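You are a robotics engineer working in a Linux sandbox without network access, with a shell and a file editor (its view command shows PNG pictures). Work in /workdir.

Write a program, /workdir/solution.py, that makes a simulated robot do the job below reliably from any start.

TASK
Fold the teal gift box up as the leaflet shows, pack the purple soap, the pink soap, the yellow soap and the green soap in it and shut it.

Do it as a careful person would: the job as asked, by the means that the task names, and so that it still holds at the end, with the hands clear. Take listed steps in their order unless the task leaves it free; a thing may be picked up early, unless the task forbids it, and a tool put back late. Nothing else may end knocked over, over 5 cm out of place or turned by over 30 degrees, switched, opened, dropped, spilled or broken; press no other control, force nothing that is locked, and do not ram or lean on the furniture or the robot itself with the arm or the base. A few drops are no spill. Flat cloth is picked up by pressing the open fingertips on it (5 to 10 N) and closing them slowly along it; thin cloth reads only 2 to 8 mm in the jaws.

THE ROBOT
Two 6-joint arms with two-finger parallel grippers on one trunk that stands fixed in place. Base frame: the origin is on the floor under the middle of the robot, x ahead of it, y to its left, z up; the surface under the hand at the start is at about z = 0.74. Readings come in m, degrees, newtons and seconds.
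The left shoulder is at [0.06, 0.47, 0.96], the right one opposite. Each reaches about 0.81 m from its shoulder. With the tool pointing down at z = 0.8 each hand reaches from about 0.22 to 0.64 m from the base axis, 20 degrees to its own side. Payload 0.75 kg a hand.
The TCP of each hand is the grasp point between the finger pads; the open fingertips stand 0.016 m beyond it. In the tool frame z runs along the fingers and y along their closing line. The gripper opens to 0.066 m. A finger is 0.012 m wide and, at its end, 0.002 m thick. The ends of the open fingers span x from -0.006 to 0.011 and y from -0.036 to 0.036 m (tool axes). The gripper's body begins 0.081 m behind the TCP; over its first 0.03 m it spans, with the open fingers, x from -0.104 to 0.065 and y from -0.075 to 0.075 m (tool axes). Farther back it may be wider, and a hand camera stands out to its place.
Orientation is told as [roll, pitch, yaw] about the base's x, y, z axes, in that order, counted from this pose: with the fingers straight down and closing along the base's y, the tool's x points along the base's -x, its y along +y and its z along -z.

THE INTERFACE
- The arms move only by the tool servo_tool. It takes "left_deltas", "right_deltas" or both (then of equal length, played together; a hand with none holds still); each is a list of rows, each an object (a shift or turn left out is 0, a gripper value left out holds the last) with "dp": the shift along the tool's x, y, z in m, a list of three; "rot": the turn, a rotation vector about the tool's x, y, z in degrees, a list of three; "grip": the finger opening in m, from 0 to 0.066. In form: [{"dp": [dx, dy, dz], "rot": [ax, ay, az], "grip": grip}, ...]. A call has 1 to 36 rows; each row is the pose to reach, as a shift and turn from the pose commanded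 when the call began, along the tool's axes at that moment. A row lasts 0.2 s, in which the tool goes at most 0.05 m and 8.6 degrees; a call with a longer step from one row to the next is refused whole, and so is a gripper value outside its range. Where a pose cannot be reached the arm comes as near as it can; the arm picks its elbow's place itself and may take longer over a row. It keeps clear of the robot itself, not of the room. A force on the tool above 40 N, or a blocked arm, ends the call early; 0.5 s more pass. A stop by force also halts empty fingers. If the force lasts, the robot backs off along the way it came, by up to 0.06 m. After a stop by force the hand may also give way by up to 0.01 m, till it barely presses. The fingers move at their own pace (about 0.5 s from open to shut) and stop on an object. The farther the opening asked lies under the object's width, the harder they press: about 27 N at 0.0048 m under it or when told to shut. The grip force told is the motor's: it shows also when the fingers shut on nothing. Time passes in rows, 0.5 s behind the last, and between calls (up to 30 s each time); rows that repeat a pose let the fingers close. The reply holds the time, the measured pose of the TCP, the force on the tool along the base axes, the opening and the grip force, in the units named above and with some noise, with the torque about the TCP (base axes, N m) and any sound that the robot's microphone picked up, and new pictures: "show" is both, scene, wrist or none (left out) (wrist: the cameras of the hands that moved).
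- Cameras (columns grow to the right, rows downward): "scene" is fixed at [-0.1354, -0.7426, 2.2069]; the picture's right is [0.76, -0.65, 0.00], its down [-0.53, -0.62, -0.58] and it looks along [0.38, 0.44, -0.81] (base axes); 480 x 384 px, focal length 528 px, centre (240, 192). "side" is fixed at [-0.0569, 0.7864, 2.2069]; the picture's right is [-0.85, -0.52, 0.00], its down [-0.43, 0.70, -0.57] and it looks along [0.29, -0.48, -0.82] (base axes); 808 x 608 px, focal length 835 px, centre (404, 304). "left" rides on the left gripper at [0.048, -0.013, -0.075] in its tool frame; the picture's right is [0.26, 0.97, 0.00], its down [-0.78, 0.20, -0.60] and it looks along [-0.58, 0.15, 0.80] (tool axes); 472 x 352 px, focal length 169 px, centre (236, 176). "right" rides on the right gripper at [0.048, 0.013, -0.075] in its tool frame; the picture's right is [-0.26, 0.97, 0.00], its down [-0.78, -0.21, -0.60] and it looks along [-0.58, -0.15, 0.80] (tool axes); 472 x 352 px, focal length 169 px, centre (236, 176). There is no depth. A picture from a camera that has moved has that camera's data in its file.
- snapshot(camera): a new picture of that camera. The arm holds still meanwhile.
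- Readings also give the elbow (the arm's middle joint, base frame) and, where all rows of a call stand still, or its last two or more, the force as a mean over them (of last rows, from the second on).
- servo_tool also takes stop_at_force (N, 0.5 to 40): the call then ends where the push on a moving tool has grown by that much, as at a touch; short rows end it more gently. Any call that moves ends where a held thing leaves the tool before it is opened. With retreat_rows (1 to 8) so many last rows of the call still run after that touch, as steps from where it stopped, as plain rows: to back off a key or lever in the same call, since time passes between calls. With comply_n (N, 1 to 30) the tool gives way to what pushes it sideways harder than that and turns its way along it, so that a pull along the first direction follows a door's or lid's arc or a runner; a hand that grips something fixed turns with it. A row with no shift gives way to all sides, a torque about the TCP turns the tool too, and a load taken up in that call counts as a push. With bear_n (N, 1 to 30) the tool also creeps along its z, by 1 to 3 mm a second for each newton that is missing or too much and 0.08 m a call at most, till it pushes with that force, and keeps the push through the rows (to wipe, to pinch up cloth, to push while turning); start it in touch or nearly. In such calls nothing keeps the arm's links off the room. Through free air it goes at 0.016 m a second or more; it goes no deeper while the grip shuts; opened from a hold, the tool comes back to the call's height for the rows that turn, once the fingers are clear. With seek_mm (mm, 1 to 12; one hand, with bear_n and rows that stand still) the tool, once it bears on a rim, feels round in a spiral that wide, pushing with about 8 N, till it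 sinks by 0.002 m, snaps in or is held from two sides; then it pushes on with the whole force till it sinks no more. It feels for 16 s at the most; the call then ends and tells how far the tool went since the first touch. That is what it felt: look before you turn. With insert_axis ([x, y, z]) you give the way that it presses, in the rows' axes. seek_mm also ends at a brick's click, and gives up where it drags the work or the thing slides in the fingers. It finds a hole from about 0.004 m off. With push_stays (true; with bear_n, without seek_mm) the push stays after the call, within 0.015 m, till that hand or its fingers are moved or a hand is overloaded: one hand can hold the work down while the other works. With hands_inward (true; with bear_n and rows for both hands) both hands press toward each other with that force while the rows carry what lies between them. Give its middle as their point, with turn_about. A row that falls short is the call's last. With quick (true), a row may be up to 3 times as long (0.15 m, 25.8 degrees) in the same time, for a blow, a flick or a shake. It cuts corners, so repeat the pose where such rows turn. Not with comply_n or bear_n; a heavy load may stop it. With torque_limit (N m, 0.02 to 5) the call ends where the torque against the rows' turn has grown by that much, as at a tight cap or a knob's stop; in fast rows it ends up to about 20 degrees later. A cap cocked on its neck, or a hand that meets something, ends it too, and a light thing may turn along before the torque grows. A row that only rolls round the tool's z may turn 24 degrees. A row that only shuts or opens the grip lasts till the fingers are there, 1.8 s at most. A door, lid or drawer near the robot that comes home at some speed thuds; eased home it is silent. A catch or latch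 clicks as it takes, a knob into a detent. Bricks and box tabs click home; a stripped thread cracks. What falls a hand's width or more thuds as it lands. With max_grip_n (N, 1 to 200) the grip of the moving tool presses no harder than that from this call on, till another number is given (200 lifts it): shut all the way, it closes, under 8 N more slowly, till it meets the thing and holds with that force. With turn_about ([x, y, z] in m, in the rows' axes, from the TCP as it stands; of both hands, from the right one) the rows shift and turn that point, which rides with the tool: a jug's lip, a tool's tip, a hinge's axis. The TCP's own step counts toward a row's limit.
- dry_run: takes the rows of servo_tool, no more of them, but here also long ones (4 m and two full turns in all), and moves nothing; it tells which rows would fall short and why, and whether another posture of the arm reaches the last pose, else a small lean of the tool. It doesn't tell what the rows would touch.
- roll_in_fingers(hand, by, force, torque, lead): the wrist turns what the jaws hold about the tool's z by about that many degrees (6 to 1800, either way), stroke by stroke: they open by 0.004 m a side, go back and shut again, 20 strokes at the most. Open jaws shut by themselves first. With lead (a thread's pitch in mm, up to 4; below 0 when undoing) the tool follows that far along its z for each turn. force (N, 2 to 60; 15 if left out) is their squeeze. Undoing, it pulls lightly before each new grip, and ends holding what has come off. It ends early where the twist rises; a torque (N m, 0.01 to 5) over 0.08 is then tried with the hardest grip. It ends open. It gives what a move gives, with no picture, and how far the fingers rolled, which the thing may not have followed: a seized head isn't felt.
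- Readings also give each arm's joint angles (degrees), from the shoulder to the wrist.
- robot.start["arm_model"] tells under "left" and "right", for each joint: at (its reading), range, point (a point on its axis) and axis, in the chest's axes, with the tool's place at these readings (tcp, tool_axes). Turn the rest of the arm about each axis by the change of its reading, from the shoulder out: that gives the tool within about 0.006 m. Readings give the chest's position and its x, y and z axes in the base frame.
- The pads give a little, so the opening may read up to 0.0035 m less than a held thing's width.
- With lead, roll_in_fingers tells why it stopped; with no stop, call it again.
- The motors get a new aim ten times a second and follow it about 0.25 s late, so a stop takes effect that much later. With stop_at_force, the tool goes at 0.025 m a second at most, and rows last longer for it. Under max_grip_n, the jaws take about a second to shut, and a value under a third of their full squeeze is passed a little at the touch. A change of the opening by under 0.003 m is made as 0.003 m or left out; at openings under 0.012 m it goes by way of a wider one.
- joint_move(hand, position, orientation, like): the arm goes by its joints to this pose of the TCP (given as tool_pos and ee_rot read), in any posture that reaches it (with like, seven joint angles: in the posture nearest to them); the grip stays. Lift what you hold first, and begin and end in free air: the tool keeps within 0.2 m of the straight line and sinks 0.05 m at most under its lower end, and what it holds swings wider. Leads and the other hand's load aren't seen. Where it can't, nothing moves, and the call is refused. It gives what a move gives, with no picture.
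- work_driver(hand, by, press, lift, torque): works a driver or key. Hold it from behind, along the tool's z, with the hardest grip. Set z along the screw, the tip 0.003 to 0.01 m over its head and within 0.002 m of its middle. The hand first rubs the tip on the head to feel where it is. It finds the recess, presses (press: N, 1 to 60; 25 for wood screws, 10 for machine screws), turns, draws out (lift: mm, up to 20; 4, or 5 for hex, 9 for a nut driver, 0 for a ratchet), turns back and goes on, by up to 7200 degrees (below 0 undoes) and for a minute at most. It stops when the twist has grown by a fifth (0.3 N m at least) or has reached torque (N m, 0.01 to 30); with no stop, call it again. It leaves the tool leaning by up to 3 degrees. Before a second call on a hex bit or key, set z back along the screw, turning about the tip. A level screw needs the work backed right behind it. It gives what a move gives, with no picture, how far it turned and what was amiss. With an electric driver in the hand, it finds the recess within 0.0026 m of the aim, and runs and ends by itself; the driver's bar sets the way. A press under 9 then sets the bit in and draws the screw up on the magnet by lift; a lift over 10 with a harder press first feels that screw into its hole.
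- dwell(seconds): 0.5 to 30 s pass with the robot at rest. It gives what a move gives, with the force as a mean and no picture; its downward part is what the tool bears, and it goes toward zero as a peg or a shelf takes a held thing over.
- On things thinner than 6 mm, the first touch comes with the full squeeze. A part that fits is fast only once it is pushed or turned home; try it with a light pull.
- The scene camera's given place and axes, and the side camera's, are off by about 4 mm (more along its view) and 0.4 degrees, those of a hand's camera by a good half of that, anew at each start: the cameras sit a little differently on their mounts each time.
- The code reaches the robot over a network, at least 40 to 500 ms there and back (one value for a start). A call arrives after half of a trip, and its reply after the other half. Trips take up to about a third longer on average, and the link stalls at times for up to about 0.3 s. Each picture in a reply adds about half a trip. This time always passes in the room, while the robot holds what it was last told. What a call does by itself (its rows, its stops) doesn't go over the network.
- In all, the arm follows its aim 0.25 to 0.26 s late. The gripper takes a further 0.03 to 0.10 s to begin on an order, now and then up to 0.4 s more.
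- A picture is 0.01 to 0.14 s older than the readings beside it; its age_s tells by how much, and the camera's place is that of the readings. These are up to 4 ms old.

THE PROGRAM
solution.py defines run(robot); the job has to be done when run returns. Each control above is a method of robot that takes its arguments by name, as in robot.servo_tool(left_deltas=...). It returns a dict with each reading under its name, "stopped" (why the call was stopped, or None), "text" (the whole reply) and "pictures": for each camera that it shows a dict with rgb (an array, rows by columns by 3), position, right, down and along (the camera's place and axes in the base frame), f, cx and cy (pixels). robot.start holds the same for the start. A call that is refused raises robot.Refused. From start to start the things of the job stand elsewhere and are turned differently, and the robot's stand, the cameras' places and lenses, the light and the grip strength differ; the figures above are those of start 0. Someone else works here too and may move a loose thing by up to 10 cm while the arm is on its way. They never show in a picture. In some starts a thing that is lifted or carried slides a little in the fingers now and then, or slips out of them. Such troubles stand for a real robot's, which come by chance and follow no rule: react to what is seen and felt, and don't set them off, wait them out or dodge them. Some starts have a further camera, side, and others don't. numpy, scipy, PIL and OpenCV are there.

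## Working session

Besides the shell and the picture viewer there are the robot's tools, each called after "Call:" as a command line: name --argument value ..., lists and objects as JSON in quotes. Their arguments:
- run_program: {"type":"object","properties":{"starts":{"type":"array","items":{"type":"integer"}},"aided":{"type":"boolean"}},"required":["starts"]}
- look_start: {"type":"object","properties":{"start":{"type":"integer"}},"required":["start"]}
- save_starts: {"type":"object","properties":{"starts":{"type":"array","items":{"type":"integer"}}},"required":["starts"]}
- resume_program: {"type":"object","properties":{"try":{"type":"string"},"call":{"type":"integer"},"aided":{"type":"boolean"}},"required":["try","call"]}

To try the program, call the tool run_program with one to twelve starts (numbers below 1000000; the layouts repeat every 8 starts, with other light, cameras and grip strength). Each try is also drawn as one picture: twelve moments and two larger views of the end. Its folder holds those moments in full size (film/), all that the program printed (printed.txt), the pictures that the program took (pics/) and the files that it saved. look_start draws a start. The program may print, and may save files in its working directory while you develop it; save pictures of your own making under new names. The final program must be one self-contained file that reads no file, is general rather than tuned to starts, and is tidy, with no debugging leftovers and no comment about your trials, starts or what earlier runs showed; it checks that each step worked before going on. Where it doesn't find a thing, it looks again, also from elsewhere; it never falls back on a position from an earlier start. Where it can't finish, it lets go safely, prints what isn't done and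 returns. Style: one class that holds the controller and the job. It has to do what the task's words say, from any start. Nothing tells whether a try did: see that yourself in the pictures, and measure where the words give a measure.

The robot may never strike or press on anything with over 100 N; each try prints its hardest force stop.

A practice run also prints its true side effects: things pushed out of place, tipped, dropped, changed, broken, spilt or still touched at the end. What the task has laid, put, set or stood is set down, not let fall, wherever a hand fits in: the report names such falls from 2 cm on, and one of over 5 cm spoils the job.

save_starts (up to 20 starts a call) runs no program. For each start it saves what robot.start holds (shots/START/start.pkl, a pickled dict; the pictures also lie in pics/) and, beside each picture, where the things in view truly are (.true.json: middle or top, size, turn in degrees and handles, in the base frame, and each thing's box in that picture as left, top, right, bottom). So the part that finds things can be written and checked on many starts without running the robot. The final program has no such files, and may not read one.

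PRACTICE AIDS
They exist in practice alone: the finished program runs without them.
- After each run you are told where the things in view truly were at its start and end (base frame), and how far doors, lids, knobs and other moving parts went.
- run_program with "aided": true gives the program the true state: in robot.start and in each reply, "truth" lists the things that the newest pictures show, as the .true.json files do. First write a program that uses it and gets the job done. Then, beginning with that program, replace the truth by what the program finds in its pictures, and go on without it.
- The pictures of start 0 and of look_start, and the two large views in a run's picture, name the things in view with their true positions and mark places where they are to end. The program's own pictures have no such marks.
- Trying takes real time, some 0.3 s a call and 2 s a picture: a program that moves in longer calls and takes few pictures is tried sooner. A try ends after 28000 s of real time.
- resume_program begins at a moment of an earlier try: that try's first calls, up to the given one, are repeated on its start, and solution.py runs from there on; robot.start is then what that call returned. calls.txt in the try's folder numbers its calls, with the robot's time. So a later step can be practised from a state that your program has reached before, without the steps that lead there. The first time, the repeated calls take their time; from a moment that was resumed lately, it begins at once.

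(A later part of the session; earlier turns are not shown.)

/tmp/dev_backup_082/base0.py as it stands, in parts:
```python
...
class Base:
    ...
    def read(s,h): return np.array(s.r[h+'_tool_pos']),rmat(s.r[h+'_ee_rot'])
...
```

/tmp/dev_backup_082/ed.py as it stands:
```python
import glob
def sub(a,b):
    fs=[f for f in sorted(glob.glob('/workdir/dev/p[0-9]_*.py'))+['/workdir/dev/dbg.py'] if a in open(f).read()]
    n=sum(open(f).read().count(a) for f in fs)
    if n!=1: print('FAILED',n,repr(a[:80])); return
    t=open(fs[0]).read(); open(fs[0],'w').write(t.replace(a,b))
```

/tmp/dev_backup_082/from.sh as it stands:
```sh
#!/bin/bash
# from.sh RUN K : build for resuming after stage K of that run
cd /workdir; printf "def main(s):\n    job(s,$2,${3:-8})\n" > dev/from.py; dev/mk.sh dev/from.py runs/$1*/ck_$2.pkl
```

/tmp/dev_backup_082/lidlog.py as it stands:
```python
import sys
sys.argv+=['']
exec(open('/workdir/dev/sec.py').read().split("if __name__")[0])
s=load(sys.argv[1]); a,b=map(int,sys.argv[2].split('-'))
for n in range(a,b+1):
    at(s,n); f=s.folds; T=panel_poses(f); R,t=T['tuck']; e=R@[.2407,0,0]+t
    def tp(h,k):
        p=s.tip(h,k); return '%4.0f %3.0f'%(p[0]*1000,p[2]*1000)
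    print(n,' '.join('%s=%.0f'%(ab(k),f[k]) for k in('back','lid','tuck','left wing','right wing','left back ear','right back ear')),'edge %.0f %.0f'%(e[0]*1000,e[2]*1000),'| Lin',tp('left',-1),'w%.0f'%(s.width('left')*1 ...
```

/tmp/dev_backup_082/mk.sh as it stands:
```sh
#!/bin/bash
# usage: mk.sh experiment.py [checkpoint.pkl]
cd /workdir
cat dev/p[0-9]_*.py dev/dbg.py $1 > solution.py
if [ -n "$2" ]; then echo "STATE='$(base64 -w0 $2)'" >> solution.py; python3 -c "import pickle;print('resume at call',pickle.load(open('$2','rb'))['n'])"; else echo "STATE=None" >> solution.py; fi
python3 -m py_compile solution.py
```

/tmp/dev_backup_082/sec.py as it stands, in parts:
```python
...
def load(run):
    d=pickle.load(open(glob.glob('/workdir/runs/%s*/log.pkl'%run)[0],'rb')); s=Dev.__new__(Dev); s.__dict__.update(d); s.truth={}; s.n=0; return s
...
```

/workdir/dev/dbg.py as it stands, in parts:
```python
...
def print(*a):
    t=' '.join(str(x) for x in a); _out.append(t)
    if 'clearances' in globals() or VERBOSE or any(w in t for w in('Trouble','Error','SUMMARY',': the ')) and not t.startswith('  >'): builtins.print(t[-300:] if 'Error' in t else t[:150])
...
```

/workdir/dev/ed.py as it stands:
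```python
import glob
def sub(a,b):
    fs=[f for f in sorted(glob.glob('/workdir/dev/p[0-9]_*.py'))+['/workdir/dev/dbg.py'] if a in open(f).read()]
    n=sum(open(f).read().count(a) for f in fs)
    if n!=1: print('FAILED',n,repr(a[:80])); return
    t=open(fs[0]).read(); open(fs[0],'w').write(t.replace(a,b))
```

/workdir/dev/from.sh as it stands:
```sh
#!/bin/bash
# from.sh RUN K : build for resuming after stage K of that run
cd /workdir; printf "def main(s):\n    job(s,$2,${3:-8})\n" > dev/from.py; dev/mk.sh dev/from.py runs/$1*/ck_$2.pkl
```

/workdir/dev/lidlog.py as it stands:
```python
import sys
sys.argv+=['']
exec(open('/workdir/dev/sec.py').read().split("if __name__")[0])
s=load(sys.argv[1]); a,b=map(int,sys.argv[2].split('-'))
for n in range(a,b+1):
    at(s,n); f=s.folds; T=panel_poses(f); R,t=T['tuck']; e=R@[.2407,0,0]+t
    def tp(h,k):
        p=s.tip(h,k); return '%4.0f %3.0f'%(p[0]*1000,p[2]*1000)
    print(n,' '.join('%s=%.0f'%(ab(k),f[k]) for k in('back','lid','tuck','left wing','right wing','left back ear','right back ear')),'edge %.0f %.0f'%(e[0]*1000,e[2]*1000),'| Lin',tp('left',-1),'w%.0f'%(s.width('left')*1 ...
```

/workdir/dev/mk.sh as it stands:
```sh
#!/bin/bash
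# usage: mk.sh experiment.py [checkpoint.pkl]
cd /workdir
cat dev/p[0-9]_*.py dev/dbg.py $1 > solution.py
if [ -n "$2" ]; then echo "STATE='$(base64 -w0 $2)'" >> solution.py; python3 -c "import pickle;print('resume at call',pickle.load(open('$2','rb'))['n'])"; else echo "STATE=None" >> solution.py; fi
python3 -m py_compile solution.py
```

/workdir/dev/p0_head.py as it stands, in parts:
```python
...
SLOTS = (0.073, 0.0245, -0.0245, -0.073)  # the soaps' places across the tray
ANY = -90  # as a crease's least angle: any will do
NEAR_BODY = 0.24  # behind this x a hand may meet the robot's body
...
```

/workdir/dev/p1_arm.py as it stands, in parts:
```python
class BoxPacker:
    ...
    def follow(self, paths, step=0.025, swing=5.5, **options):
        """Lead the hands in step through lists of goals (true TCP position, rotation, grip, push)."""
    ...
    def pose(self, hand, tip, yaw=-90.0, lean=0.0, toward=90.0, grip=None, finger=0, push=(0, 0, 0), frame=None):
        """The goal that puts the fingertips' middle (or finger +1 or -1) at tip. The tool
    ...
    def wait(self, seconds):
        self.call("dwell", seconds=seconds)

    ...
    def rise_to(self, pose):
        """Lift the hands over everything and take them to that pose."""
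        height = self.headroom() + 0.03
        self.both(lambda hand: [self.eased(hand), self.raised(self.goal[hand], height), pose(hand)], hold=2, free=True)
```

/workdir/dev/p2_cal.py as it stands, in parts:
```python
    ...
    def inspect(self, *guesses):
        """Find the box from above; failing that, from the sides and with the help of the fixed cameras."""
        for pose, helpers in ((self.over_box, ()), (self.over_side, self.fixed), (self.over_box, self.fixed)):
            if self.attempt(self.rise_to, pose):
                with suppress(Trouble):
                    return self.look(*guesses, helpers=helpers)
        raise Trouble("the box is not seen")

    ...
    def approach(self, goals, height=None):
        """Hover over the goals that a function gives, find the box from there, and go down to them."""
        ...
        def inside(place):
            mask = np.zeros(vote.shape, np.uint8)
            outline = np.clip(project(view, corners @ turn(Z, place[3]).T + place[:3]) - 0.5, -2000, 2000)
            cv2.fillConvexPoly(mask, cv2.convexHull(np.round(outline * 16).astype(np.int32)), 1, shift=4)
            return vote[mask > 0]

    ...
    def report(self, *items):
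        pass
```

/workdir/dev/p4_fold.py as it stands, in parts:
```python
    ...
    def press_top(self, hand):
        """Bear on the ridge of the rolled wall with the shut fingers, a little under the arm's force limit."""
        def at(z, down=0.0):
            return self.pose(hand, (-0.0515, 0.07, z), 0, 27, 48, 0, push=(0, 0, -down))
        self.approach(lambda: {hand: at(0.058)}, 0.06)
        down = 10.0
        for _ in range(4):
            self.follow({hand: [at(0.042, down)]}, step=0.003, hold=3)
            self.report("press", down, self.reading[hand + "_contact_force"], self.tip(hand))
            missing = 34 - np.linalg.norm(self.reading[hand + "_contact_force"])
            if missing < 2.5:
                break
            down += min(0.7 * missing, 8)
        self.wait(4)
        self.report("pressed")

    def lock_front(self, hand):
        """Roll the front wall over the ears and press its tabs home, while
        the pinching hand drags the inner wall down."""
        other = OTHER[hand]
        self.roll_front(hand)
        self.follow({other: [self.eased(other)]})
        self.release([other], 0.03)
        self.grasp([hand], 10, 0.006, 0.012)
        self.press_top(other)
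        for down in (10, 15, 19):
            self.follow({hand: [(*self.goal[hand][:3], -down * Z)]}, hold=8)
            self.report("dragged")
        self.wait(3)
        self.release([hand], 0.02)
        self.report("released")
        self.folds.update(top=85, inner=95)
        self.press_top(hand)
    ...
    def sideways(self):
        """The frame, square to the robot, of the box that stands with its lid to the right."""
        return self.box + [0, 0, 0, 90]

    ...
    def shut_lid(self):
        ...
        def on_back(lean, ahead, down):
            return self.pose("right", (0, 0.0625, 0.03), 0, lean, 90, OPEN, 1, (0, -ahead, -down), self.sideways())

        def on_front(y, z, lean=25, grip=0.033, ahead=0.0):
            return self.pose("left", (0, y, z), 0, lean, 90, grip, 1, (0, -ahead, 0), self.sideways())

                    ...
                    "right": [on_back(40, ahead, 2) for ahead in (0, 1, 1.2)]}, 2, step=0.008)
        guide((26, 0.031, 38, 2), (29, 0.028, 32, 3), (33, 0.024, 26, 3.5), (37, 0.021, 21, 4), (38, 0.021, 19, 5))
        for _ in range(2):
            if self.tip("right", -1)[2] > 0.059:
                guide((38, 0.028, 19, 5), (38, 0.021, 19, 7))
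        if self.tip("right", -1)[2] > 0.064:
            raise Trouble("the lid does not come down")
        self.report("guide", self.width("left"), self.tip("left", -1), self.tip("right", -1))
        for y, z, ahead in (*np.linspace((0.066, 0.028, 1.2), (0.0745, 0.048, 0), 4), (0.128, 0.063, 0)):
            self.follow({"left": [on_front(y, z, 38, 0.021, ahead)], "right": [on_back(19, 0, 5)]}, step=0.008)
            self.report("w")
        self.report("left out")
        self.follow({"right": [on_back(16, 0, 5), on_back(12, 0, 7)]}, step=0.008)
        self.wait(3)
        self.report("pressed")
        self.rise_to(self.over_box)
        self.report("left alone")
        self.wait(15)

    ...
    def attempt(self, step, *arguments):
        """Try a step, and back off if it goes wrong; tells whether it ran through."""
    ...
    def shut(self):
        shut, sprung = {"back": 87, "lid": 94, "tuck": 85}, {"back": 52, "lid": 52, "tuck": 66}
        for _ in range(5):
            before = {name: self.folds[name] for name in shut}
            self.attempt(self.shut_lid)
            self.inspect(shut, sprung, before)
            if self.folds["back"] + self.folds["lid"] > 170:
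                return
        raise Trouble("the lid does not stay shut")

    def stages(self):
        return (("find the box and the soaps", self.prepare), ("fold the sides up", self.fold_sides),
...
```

```bash
cd /workdir; awk '/== ck 8/{f=1} f' runs/086_start32/out.txt | cut -c1-175 | grep -v steer; cat dev/lg.py | head -20
```

```text
== ck 8 call 409 t 886.9
412 app:take_tray a0.92 mv [1 0 0] err [-1.1 -0.4 -0.3] 
419 ins:move_tray a0.90 mv [4 6 2] err [4.  5.5 0.5] 
422 app:shut_lid a0.90 mv [-4 -5  0] err [-0.6  0.7  0.2] 
429 ready | lid=50 | ([0.36, 0.043, 0.741], -88.0, 0) | err L [ 2 -1  2] R [0 0 2] Ft -0.4 -0.1
431 shu:attempt a0.97 mv [ 5 12  1] err [ 6.7 -0.1  0.6] 
439 guide 0.0209 [-0.0525 -0.0009  0.0311] [ 0.0028 -0.003   0.0549]
440 w | lbe=91 rbe=91 | ([0.365, 0.056, 0.742], -85.0, 0) | err L [-3  7 -9] R [1 1 4] Ft -1.4 -0.1
441 w |  | ([0.365, 0.06, 0.743], -85.0, 2) | err L [ -4   7 -12] R [1 4 5] Ft -1.2 0.1
442 w | back=86 lbe=89 lid=82 rbe=89 tuck=106 | ([0.364, 0.067, 0.745], -85.0, 3) | err L [ -5  10 -15] R [1 5 6] Ft -1.2 0.2
443 w | lid=87 tuck=108 | ([0.362, 0.068, 0.749], -86.0, 4) | err L [ -6   8 -17] R [-2  7  5] Ft -0.4 0.6
  > 444 stopped in row 4 (left hand): the force on the tool passed its limit at 40 N (the readings are from after the stop); the commanded pose is now the measured one
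shut lid: the arm was stopped in row 4 (left hand): the force on the tool passed its limit at 40 N (the readings are from after the stop); the commanded pose is now the measur
451 ins:shut a0.90 mv [-12  26   0] err [ 2.5 -0.6 -0.4] back=41~0(71.8) lid=63~1(48.6) tuck=55~1(69.3)
454 app:take_tray a0.90 mv [1 3 0] err [ 3.5  2.2 -0.4] 
461 ins:move_tray a0.94 mv [2 0 0] err [ 2.7  1.2 -0.2] 
464 app:shut_lid a0.90 mv [1 2 0] err [ 4.1  2.9 -0.1] 
471 ready | lid=69 | ([0.362, 0.032, 0.741], -89.0, 0) | err L [0 1 1] R [ 1 -1 -1] Ft -0.6 -0.2
473 shu:attempt a0.78 mv [5 2 1] err [ 7.9  0.8 -0.1] 
481 guide 0.0207 [-0.0484 -0.0015  0.0324] [-0.0019 -0.0008  0.055 ]
482 w | back=88 lid=84 tuck=108 | ([0.363, 0.037, 0.741], -88.0, 0) | err L [-3  1 -4] R [1 2 3] Ft -0.5 0.3
483 w | back=86 lid=87 tuck=90 | ([0.364, 0.037, 0.741], -88.0, 0) | err L [-2  2 -2] R [1 1 1] Ft -0.7 0.2
484 w |  | ([0.364, 0.037, 0.741], -88.0, 0) | err L [-2 -2  1] R [1 1 1] Ft 0.0 0.1
485 w |  | ([0.364, 0.037, 0.741], -88.0, 0) | err L [-1 -1  1] R [1 1 1] Ft 0.1 0.2
486 w | lw=93 | ([0.364, 0.037, 0.741], -88.0, 0) | err L [-1 -3  1] R [1 1 0] Ft 0.4 0.2
486 left out |  | ([0.364, 0.037, 0.741], -88.0, 0) | err L [-1 -3  1] R [1 1 0] Ft 0.4 0.2
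488 pressed | back=89 lbe=92 lid=94 rbe=92 tuck=85 | ([0.364, 0.037, 0.741], -88.0, 0) | err L [-2 -2  1] R [ 1  0 -1] Ft 0.4 0.1
489 left alone | back=87 | ([0.364, 0.037, 0.741], -88.0, 0) | err L [ 0 -1 -1] R [2 0 0] Ft 0.1 0.0
493 ins:shut a0.97 mv [-4  5  1] err [ 2.2  0.6 -0.1] back=85~1(87.1) lid=92~1(94.7) tuck=97~9(84.7)
== ck 9 call 493 t 1040.1
496 later |  | ([0.364, 0.037, 0.741], -88.0, 0) | err L [ 2 -1 -1] R [ 1 -1  3] Ft -0.1 -0.1
499 later |  | ([0.364, 0.037, 0.741], -88.0, 0) | err L [ 2 -1 -1] R [ 1 -1  4] Ft -0.2 -0.1
SUMMARY done 9 calls 499 back=87 front=89 inner=97 lbe=92 lfe=90 ls=90 lw=93 lid=95 rbe=92 rfe=90 rs=89 rw=96 top=82 tuck=85
# lg.py run n1,n2,.. : tip (box frame, mirrored), finger +1, force for logged calls
import sys; a=sys.argv; sys.argv=['x']; __name__='lg'; exec(open('/workdir/dev/sec.py').read())
s=load(a[1]); hs=a[3].split(',') if len(a)>3 else HANDS
ns=[int(x) for x in a[2].split(',')] if ',' in a[2] or '-' not in a[2] else range(int(a[2].split('-')[0]),int(a[2].split('-')[1])+1)
for n in ns:
    at(s,n); l=[l for l in s.log if l['n']==n][0]
    if 'left_tool_pos' not in l['r']: continue
    if 'offset' in l: s.offset=l['offset']
    print(n,*['%s mid%s f1%s w%.1f F%s'%(h[0],(s.tip(h)*1000).round().astype(int),(s.tip(h,1)*1000).round().astype(int),1000*s.width(h),np.round(s.reading[h+'_contact_force']).astype(int)) for h in hs],s.box.round(3))
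```

```bash
cd /workdir; python3 dev/lidlog.py 086_start32 436-446; python3 - <<'E'
import pickle
d=pickle.load(open('/workdir/runs/086_start32/log.pkl','rb'))
for l in d['log']:
    if 438<=l['n']<=444 or 481<=l['n']<=484: print(l['n'],l['r']['left_joint angles'],l['r']['left_contact_force'],l['r']['left_moment'],l['r']['left_gripper_width'],l['r']['left_grip_force'])
E
python3 dev/sec.py 086_start32 439,441,443,481 2>&1 | tail -3
```

```text
436 back=91 lid=62 tuck=122 lw=94 rw=97 lbe=90 rbe=90 edge -37 59 | Lin  -36  33 w29 [ 9 -4 -4] | Rup   18  65 low   74  31 [ -8 -16   8]
437 back=91 lid=68 tuck=111 lw=94 rw=97 lbe=97 rbe=97 edge -44 50 | Lin  -41  29 w22 [ 10   1 -12] | Rup   17  61 low   76  33 [ -6 -16  11]
438 back=91 lid=76 tuck=112 lw=94 rw=97 lbe=97 rbe=98 edge -44 34 | Lin  -43  30 w21 [4 6 4] | Rup   12  55 low   73  32 [ -8 -19  10]
439 back=91 lid=77 tuck=113 lw=94 rw=97 lbe=100 rbe=100 edge -43 33 | Lin  -43  31 w21 [1 8 6] | Rup   12  54 low   73  33 [ -9 -22  11]
440 back=91 lid=78 tuck=112 lw=94 rw=97 lbe=91 rbe=91 edge -43 33 | Lin  -43  31 w21 [ 11  -7 -19] | Rup   13  55 low   75  34 [ -6 -11  11]
441 back=90 lid=78 tuck=112 lw=94 rw=97 lbe=90 rbe=90 edge -43 34 | Lin  -43  34 w21 [ 12  -8 -24] | Rup   14  56 low   76  34 [-2 -2 12]
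442 back=86 lid=82 tuck=106 lw=94 rw=97 lbe=89 rbe=89 edge -43 33 | Lin  -42  38 w21 [  8  -7 -21] | Rup   19  57 low   82  36 [-2 -1  8]
443 back=86 lid=87 tuck=108 lw=94 rw=97 lbe=89 rbe=89 edge -41 23 | Lin  -42  43 w21 [ 14 -11 -27] | Rup   18  57 low   81  35 [-3 -1 10]
444 back=86 lid=87 tuck=104 lw=94 rw=97 lbe=89 rbe=89 edge -43 23 | Lin  -46  41 w18 [-7  7  1] | Rup   22  58 low   84  36 [2 2 0]
445 back=85 lid=80 tuck=104 lw=94 rw=97 lbe=89 rbe=89 edge -44 39 | Lin  -45  48 w42 [-4  6 -1] | Rup   13  58 low   75  36 [0 0 1]
446 back=85 lid=80 tuck=104 lw=94 rw=97 lbe=89 rbe=89 edge -44 39 | Lin  -45  48 w42 [-4  6  0] | Rup   13  58 low   75  36 [ 7 11  0]
438 [39.5, 32.0, 0.0, 113.5, 69.3, 27.8, -22.4] [3.6, 6.3, 4.5] [0.55, -0.39, 0.14] 0.0209 7.9
439 [39.1, 32.1, 0.0, 113.9, 72.1, 28.3, -25.3] [1.3, 7.7, 6.2] [0.86, -0.33, 0.18] 0.0209 7.9
440 [39.0, 31.6, 0.0, 114.5, 70.7, 28.5, -23.4] [11.3, -7.0, -19.0] [0.45, -0.01, 0.02] 0.0207 8.1
441 [38.6, 30.9, 0.0, 114.8, 69.3, 28.9, -22.4] [12.4, -8.2, -23.6] [0.5, -0.19, 0.38] 0.0209 8.4
442 [38.1, 29.7, 0.0, 115.6, 67.4, 29.3, -20.5] [7.8, -7.3, -21.4] [0.79, -0.2, 0.3] 0.0207 23.9
443 [38.2, 28.9, 0.0, 115.7, 65.4, 29.7, -18.8] [13.9, -11.1, -27.2] [1.01, -0.21, 0.35] 0.0207 25.0
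444 [36.8, 27.6, 0.0, 118.7, 66.3, 30.8, -21.6] [-6.7, 7.1, 1.4] [0.26, 0.2, -0.15] 0.0176 15.0
481 [40.0, 33.6, 0.0, 110.3, 69.1, 29.2, -22.3] [2.3, 1.9, 1.3] [0.26, -0.28, 0.15] 0.0207 0.0
482 [39.8, 32.7, 0.0, 110.7, 67.6, 29.9, -20.6] [11.6, -6.3, -12.4] [0.12, 0.09, -0.17] 0.0202 0.0
483 [39.3, 31.2, 0.0, 111.3, 66.5, 30.2, -20.0] [7.7, -4.6, -11.4] [0.1, -0.25, 0.23] 0.0205 0.0
484 [39.3, 29.8, 0.0, 111.5, 65.6, 31.0, -19.0] [7.2, -6.3, -10.1] [0.02, -0.17, 0.23] 0.0211 0.1
```

View /tmp/v.png

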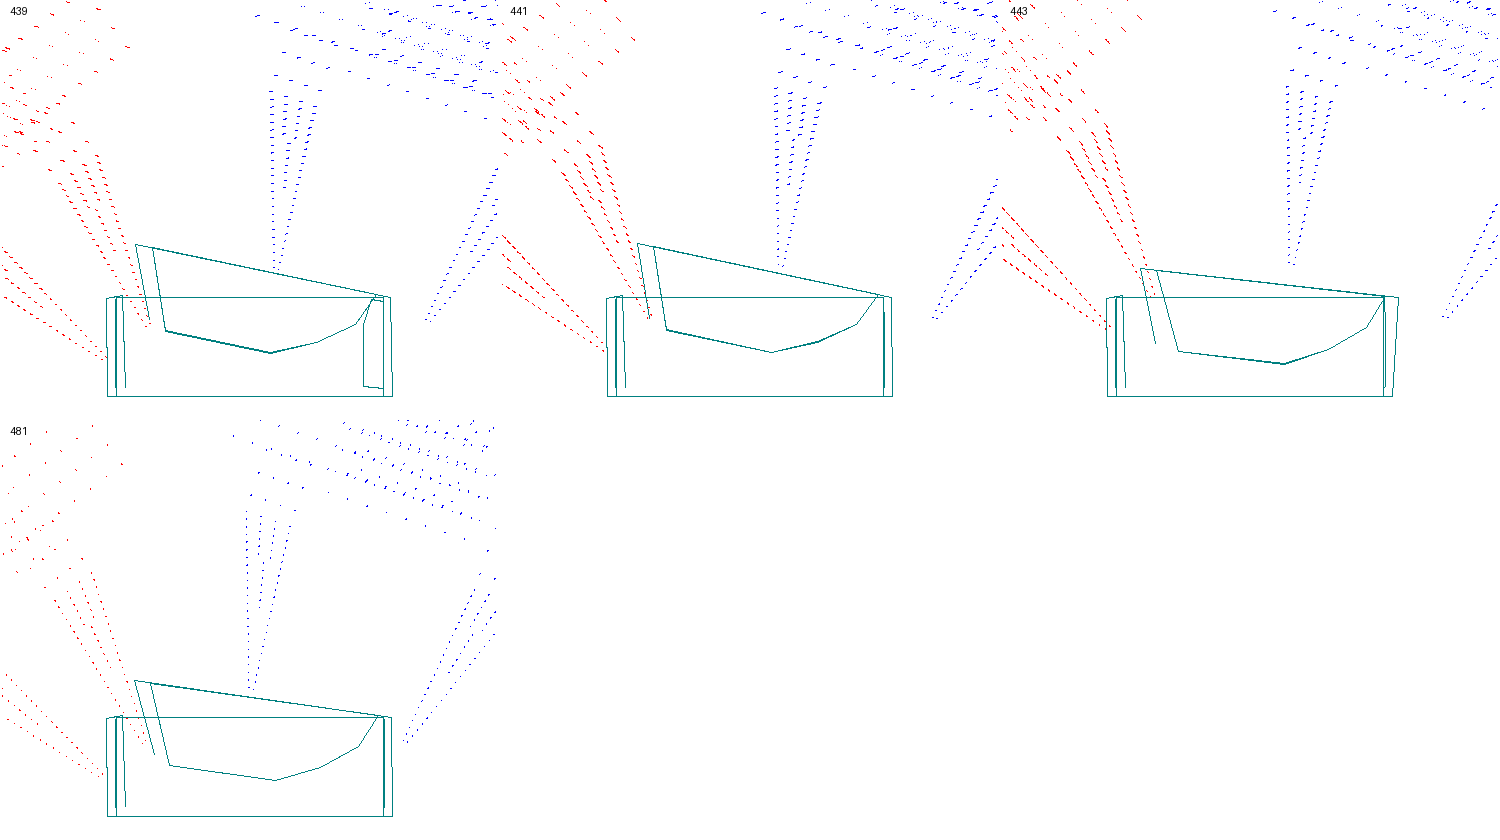

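```bash
cd /workdir; python3 - <<'E'
import pickle,re
for s in range(17,25):
    d=pickle.load(open(f'/workdir/runs/082_start{s}/log.pkl','rb')); L={l['n']:l for l in d['log']}
    for n in re.findall(r'(?m)^(\d+) guide',open(f'/workdir/runs/082_start{s}/out.txt').read()):
        n=int(n); y=[[t['centre'][1] for t in L[k]['r']['truth'] if t['name']=='teal gift box'] for k in (n,n+1)]
        print(s,n,'grip N',[L[k]['r']['left_grip_force'] for k in (n-1,n,n+1)],'w',[L[k]['r']['left_gripper_width'] for k in (n,n+1)],'box y',y)
E
```

```text
17 526 grip N [0.0, 0.1, 0.0] w [0.0205, 0.0205] box y [[0.044], [0.046]]
18 487 grip N [2.3, 2.4, 0.1] w [0.0207, 0.0216] box y [[0.053], [0.074]]
19 479 grip N [1.0, 1.8, 0.0] w [0.0206, 0.02] box y [[0.045], [0.047]]
20 477 grip N [4.9, 6.6, 0.1] w [0.021, 0.0218] box y [[0.058], [0.067]]
21 485 grip N [5.9, 6.8, 0.0] w [0.0207, 0.0212] box y [[0.052], [0.105]]
21 523 grip N [0.1, 0.7, 0.0] w [0.0204, 0.0201] box y [[0.041], [0.044]]
22 478 grip N [17.9, 18.7, 0.1] w [0.0192, 0.0208] box y [[0.056], [0.086]]
22 516 grip N [0.1, 0.1, 0.1] w [0.0208, 0.0208] box y [[0.038], [0.042]]
23 492 grip N [0.6, 1.8, 0.0] w [0.0212, 0.0205] box y [[0.048], [0.053]]
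24 494 grip N [0.0, 0.5, 0.1] w [0.0211, 0.0211] box y [[0.039], [0.042]]
```

```bash
cd /workdir/dev; python3 - <<'E'
from ed import sub
sub('''        for y, z, ahead in (*np.linspace((0.066, 0.028, 1.2), (0.0745, 0.048, 0), 4), (0.128, 0.063, 0)):
            self.follow({"left": [on_front(y, z, 38, 0.021, ahead)], "right": [on_back(19, 0, 5)]}, step=0.008)
''','''        # The left jaws may have clamped the wall: they open a little before they leave.
        for y, z, ahead in (*np.linspace((0.068, 0.0175, 1.2), (0.079, 0.0445, 0), 5), (0.133, 0.059, 0)):
            self.follow({"left": [on_front(y, z, 38, 0.027, ahead)], "right": [on_back(19, 0, 5)]}, step=0.008)
''')
sub('''        self.report("pressed")
        self.rise_to(self.over_box)
        self.report("left alone")
        self.wait(15)
''','''        self.report("pressed")

    def press_lid(self):
        """Press down a lid that stands ajar with its tuck inside."""
        def at(z, down=0.0):
            return self.pose("left", (0, 0, z), 0, 15, 90, 0, push=(0, 0, -down), frame=self.sideways())
        self.approach(lambda: {"left": at(0.07)})
        self.follow({"left": [at(0.052), at(0.041, 7)]}, step=0.004)
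        self.wait(3)
        self.report("pressed")

    def settled_lid(self):
        """The angle of back wall and lid together, once the card has had time to spring back."""
        self.attempt(self.rise_to, self.over_box)
        self.wait(15)
        self.inspect(SHUT, SPRUNG, {name: self.folds[name] for name in SHUT})
        return self.folds["back"] + self.folds["lid"]
''')
sub('''        shut, sprung = {"back": 87, "lid": 94, "tuck": 85}, {"back": 52, "lid": 52, "tuck": 66}
        for _ in range(5):
            before = {name: self.folds[name] for name in shut}
            self.attempt(self.shut_lid)
            self.inspect(shut, sprung, before)
            if self.folds["back"] + self.folds["lid"] > 170:
                return
''','''        for _ in range(5):
            self.attempt(self.shut_lid)
            angle = self.settled_lid()
            if 145 < angle <= 172:
                self.attempt(self.press_lid)
                angle = self.settled_lid()
            if angle > 170:
                return
''')
sub('''ANY = -90''','''SHUT = {"back": 87, "lid": 94, "tuck": 85}  # the creases of the shut box
SPRUNG = {"back": 52, "lid": 52, "tuck": 66}  # and of one whose lid has sprung open again
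ANY = -90''')
E
cd ..; dev/from.sh 086_start32 8
```

```text
resume at call 409
```

Call:
resume_program --try "086_start32" --call 409 --aided true

```text
start 32: the program ran to its end; ended at 977 s after 45 calls; force stops 0; side effects: none; picture: runs/087_start32/film.png
truly, at the start (base frame, m): teal gift box middle [0.388, -0.002, 0.741], turned -101.0 degrees; purple soap middle [0.404, 0.27, 0.749], turned -46.0 degrees; teal gift box inside top [0.389, -0.002, 0.743], turned -101.0 degrees; pink soap middle [0.604, 0.185, 0.749], turned -60.0 degrees; yellow soap middle [0.395, -0.284, 0.749], turned -68.0 degrees; green soap middle [0.506, -0.23, 0.749], turned -107.0 degrees; teal gift box right side middle [0.363, -0.131, 0.741], turned to 0.0 degrees (shut 90.0, open 0.0); teal gift box right back ear middle [0.441, -0.146, 0.741], turned to 0.0 degrees (shut 90.0, open 0.0); teal gift box right front ear middle [0.283, -0.116, 0.741], turned to 0.0 degrees (shut 90.0, open 0.0); teal gift box right lid wing middle [0.519, -0.151, 0.741], turned to 0.0 degrees (shut 90.0, open 0.0); teal gift box left front ear middle [0.333, 0.143, 0.741], turned to 0.0 degrees (shut 90.0, open 0.0); teal gift box left side middle [0.413, 0.128, 0.741], turned to 0.0 degrees (shut 90.0, open 0.0); teal gift box back wall middle [0.466, -0.017, 0.741], turned to -0.0 degrees (shut 90.0, open 0.0); teal gift box wall top middle [0.286, 0.018, 0.741], turned to -0.0 degrees (shut 90.0, open 0.0); teal gift box front wall middle [0.309, 0.013, 0.741], turned to -0.0 degrees (shut 90.0, open 0.0); teal gift box inner wall middle [0.263, 0.022, 0.741], turned to -0.0 degrees (shut 90.0, open 0.0)
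truly, at the end (base frame, m): teal gift box middle [0.367, 0.048, 0.741], turned -177.0 degrees; purple soap middle [0.443, 0.049, 0.752], turned -177.0 degrees; teal gift box inside top [0.367, 0.047, 0.743], turned -177.0 degrees; pink soap middle [0.393, 0.043, 0.752], turned -177.0 degrees; yellow soap middle [0.293, 0.044, 0.752], turned -177.0 degrees; green soap middle [0.341, 0.045, 0.752], turned -177.0 degrees; teal gift box wall top middle [0.364, 0.104, 0.783], turned to 82.5 degrees (shut 90.0, open 0.0); teal gift box front wall middle [0.364, 0.108, 0.762], turned to 89.3 degrees (shut 90.0, open 0.0); teal gift box inner wall middle [0.365, 0.101, 0.763], turned to 96.4 degrees (shut 90.0, open 0.0); teal gift box lid flap middle [0.365, 0.096, 0.764], turned to 85.2 degrees (shut 90.0, open 0.0); teal gift box left front ear middle [0.45, 0.109, 0.762], turned to 89.5 degrees (shut 90.0, open 0.0); teal gift box lid middle [0.368, 0.041, 0.781], turned to 94.2 degrees (shut 90.0, open 0.0); teal gift box right front ear middle [0.279, 0.1, 0.762], turned to 89.5 degrees (shut 90.0, open 0.0); teal gift box left lid wing middle [0.473, 0.049, 0.766], turned to 93.9 degrees (shut 90.0, open 0.0); teal gift box left side middle [0.479, 0.054, 0.762], turned to 89.7 degrees (shut 90.0, open 0.0); teal gift box back wall middle [0.37, -0.012, 0.762], turned to 87.0 degrees (shut 90.0, open 0.0)
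truly, parts that move: teal gift box right side turns from 90 (shut) to 0 (open) degrees: 0 at the start, 0 to 131.4 on the way, 88.6 at the end; teal gift box right back ear turns from 90 (shut) to 0 (open) degrees: 0 at the start, -0.3 to 143.8 on the way, 91.9 at the end; teal gift box right front ear turns from 90 (shut) to 0 (open) degrees: 0 at the start, 0 to 142.5 on the way, 89.5 at the end; teal gift box right lid wing turns from 90 (shut) to 0 (open) degrees: 0 at the start, 0 to 163.1 on the way, 96.5 at the end; teal gift box left front ear turns from 90 (shut) to 0 (open) degrees: 0 at the start, -0.3 to 142.8 on the way, 89.5 at the end; teal gift box left side turns from 90 (shut) to 0 (open) degrees: 0 at the start, -0.1 to 129 on the way, 89.7 at the end; teal gift box back wall turns from 90 (shut) to 0 (open) degrees: -0 at the start, -2 to 90.7 on the way, 87 at the end; teal gift box wall top turns from 90 (shut) to 0 (open) degrees: -0 at the start, -2.9 to 94.3 on the way, 82.5 at the end
SUMMARY done 9 calls 454 back=87 front=89 inner=96 lbe=92 lfe=90 ls=90 lw=94 lid=94 rbe=92 rfe=90 rs=89 rw=96 top=82 tuck=85
```

```bash
cd /workdir; ls dev; wc -l dev/p*.py
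```

```text
base0.py
calan.py
calfit.py
curve.py
dbg.py
dry.py
e1.py
e10.py
e11.py
e12.py
e13.py
e13a.py
e14.py
e15.py
e16.py
e17.py
e18.py
e19.py
e2.py
e20.py
e21.py
e22.py
e23.py
e24.py
e25.py
e26.py
e3.py
e4.py
e5.py
e6.py
e7.py
e8.py
e8a.py
e9.py
ed.py
final.py
final_085.py
fing.py
fingba.py
forces.py
from.py
from.sh
full.py
geo.py
kin.py
lagv.py
lg.py
lidlog.py
lidx.py
lock1.py
lock2.py
lock3.py
mk.sh
model.py
old
old_p2_cal.txt
p0_head.py
p1_arm.py
p2_cal.py
p4_fold.py
part.py
q.py
relook.py
roll1.py
sec.py
series.py
stiff.py
stiff2.py
stiff3.py
stops.py
sv.py
topv.py
tv.py
v.py
  211 dev/p0_head.py
  355 dev/p1_arm.py
  403 dev/p2_cal.py
  528 dev/p4_fold.py
    2 dev/part.py
 1499 total
```

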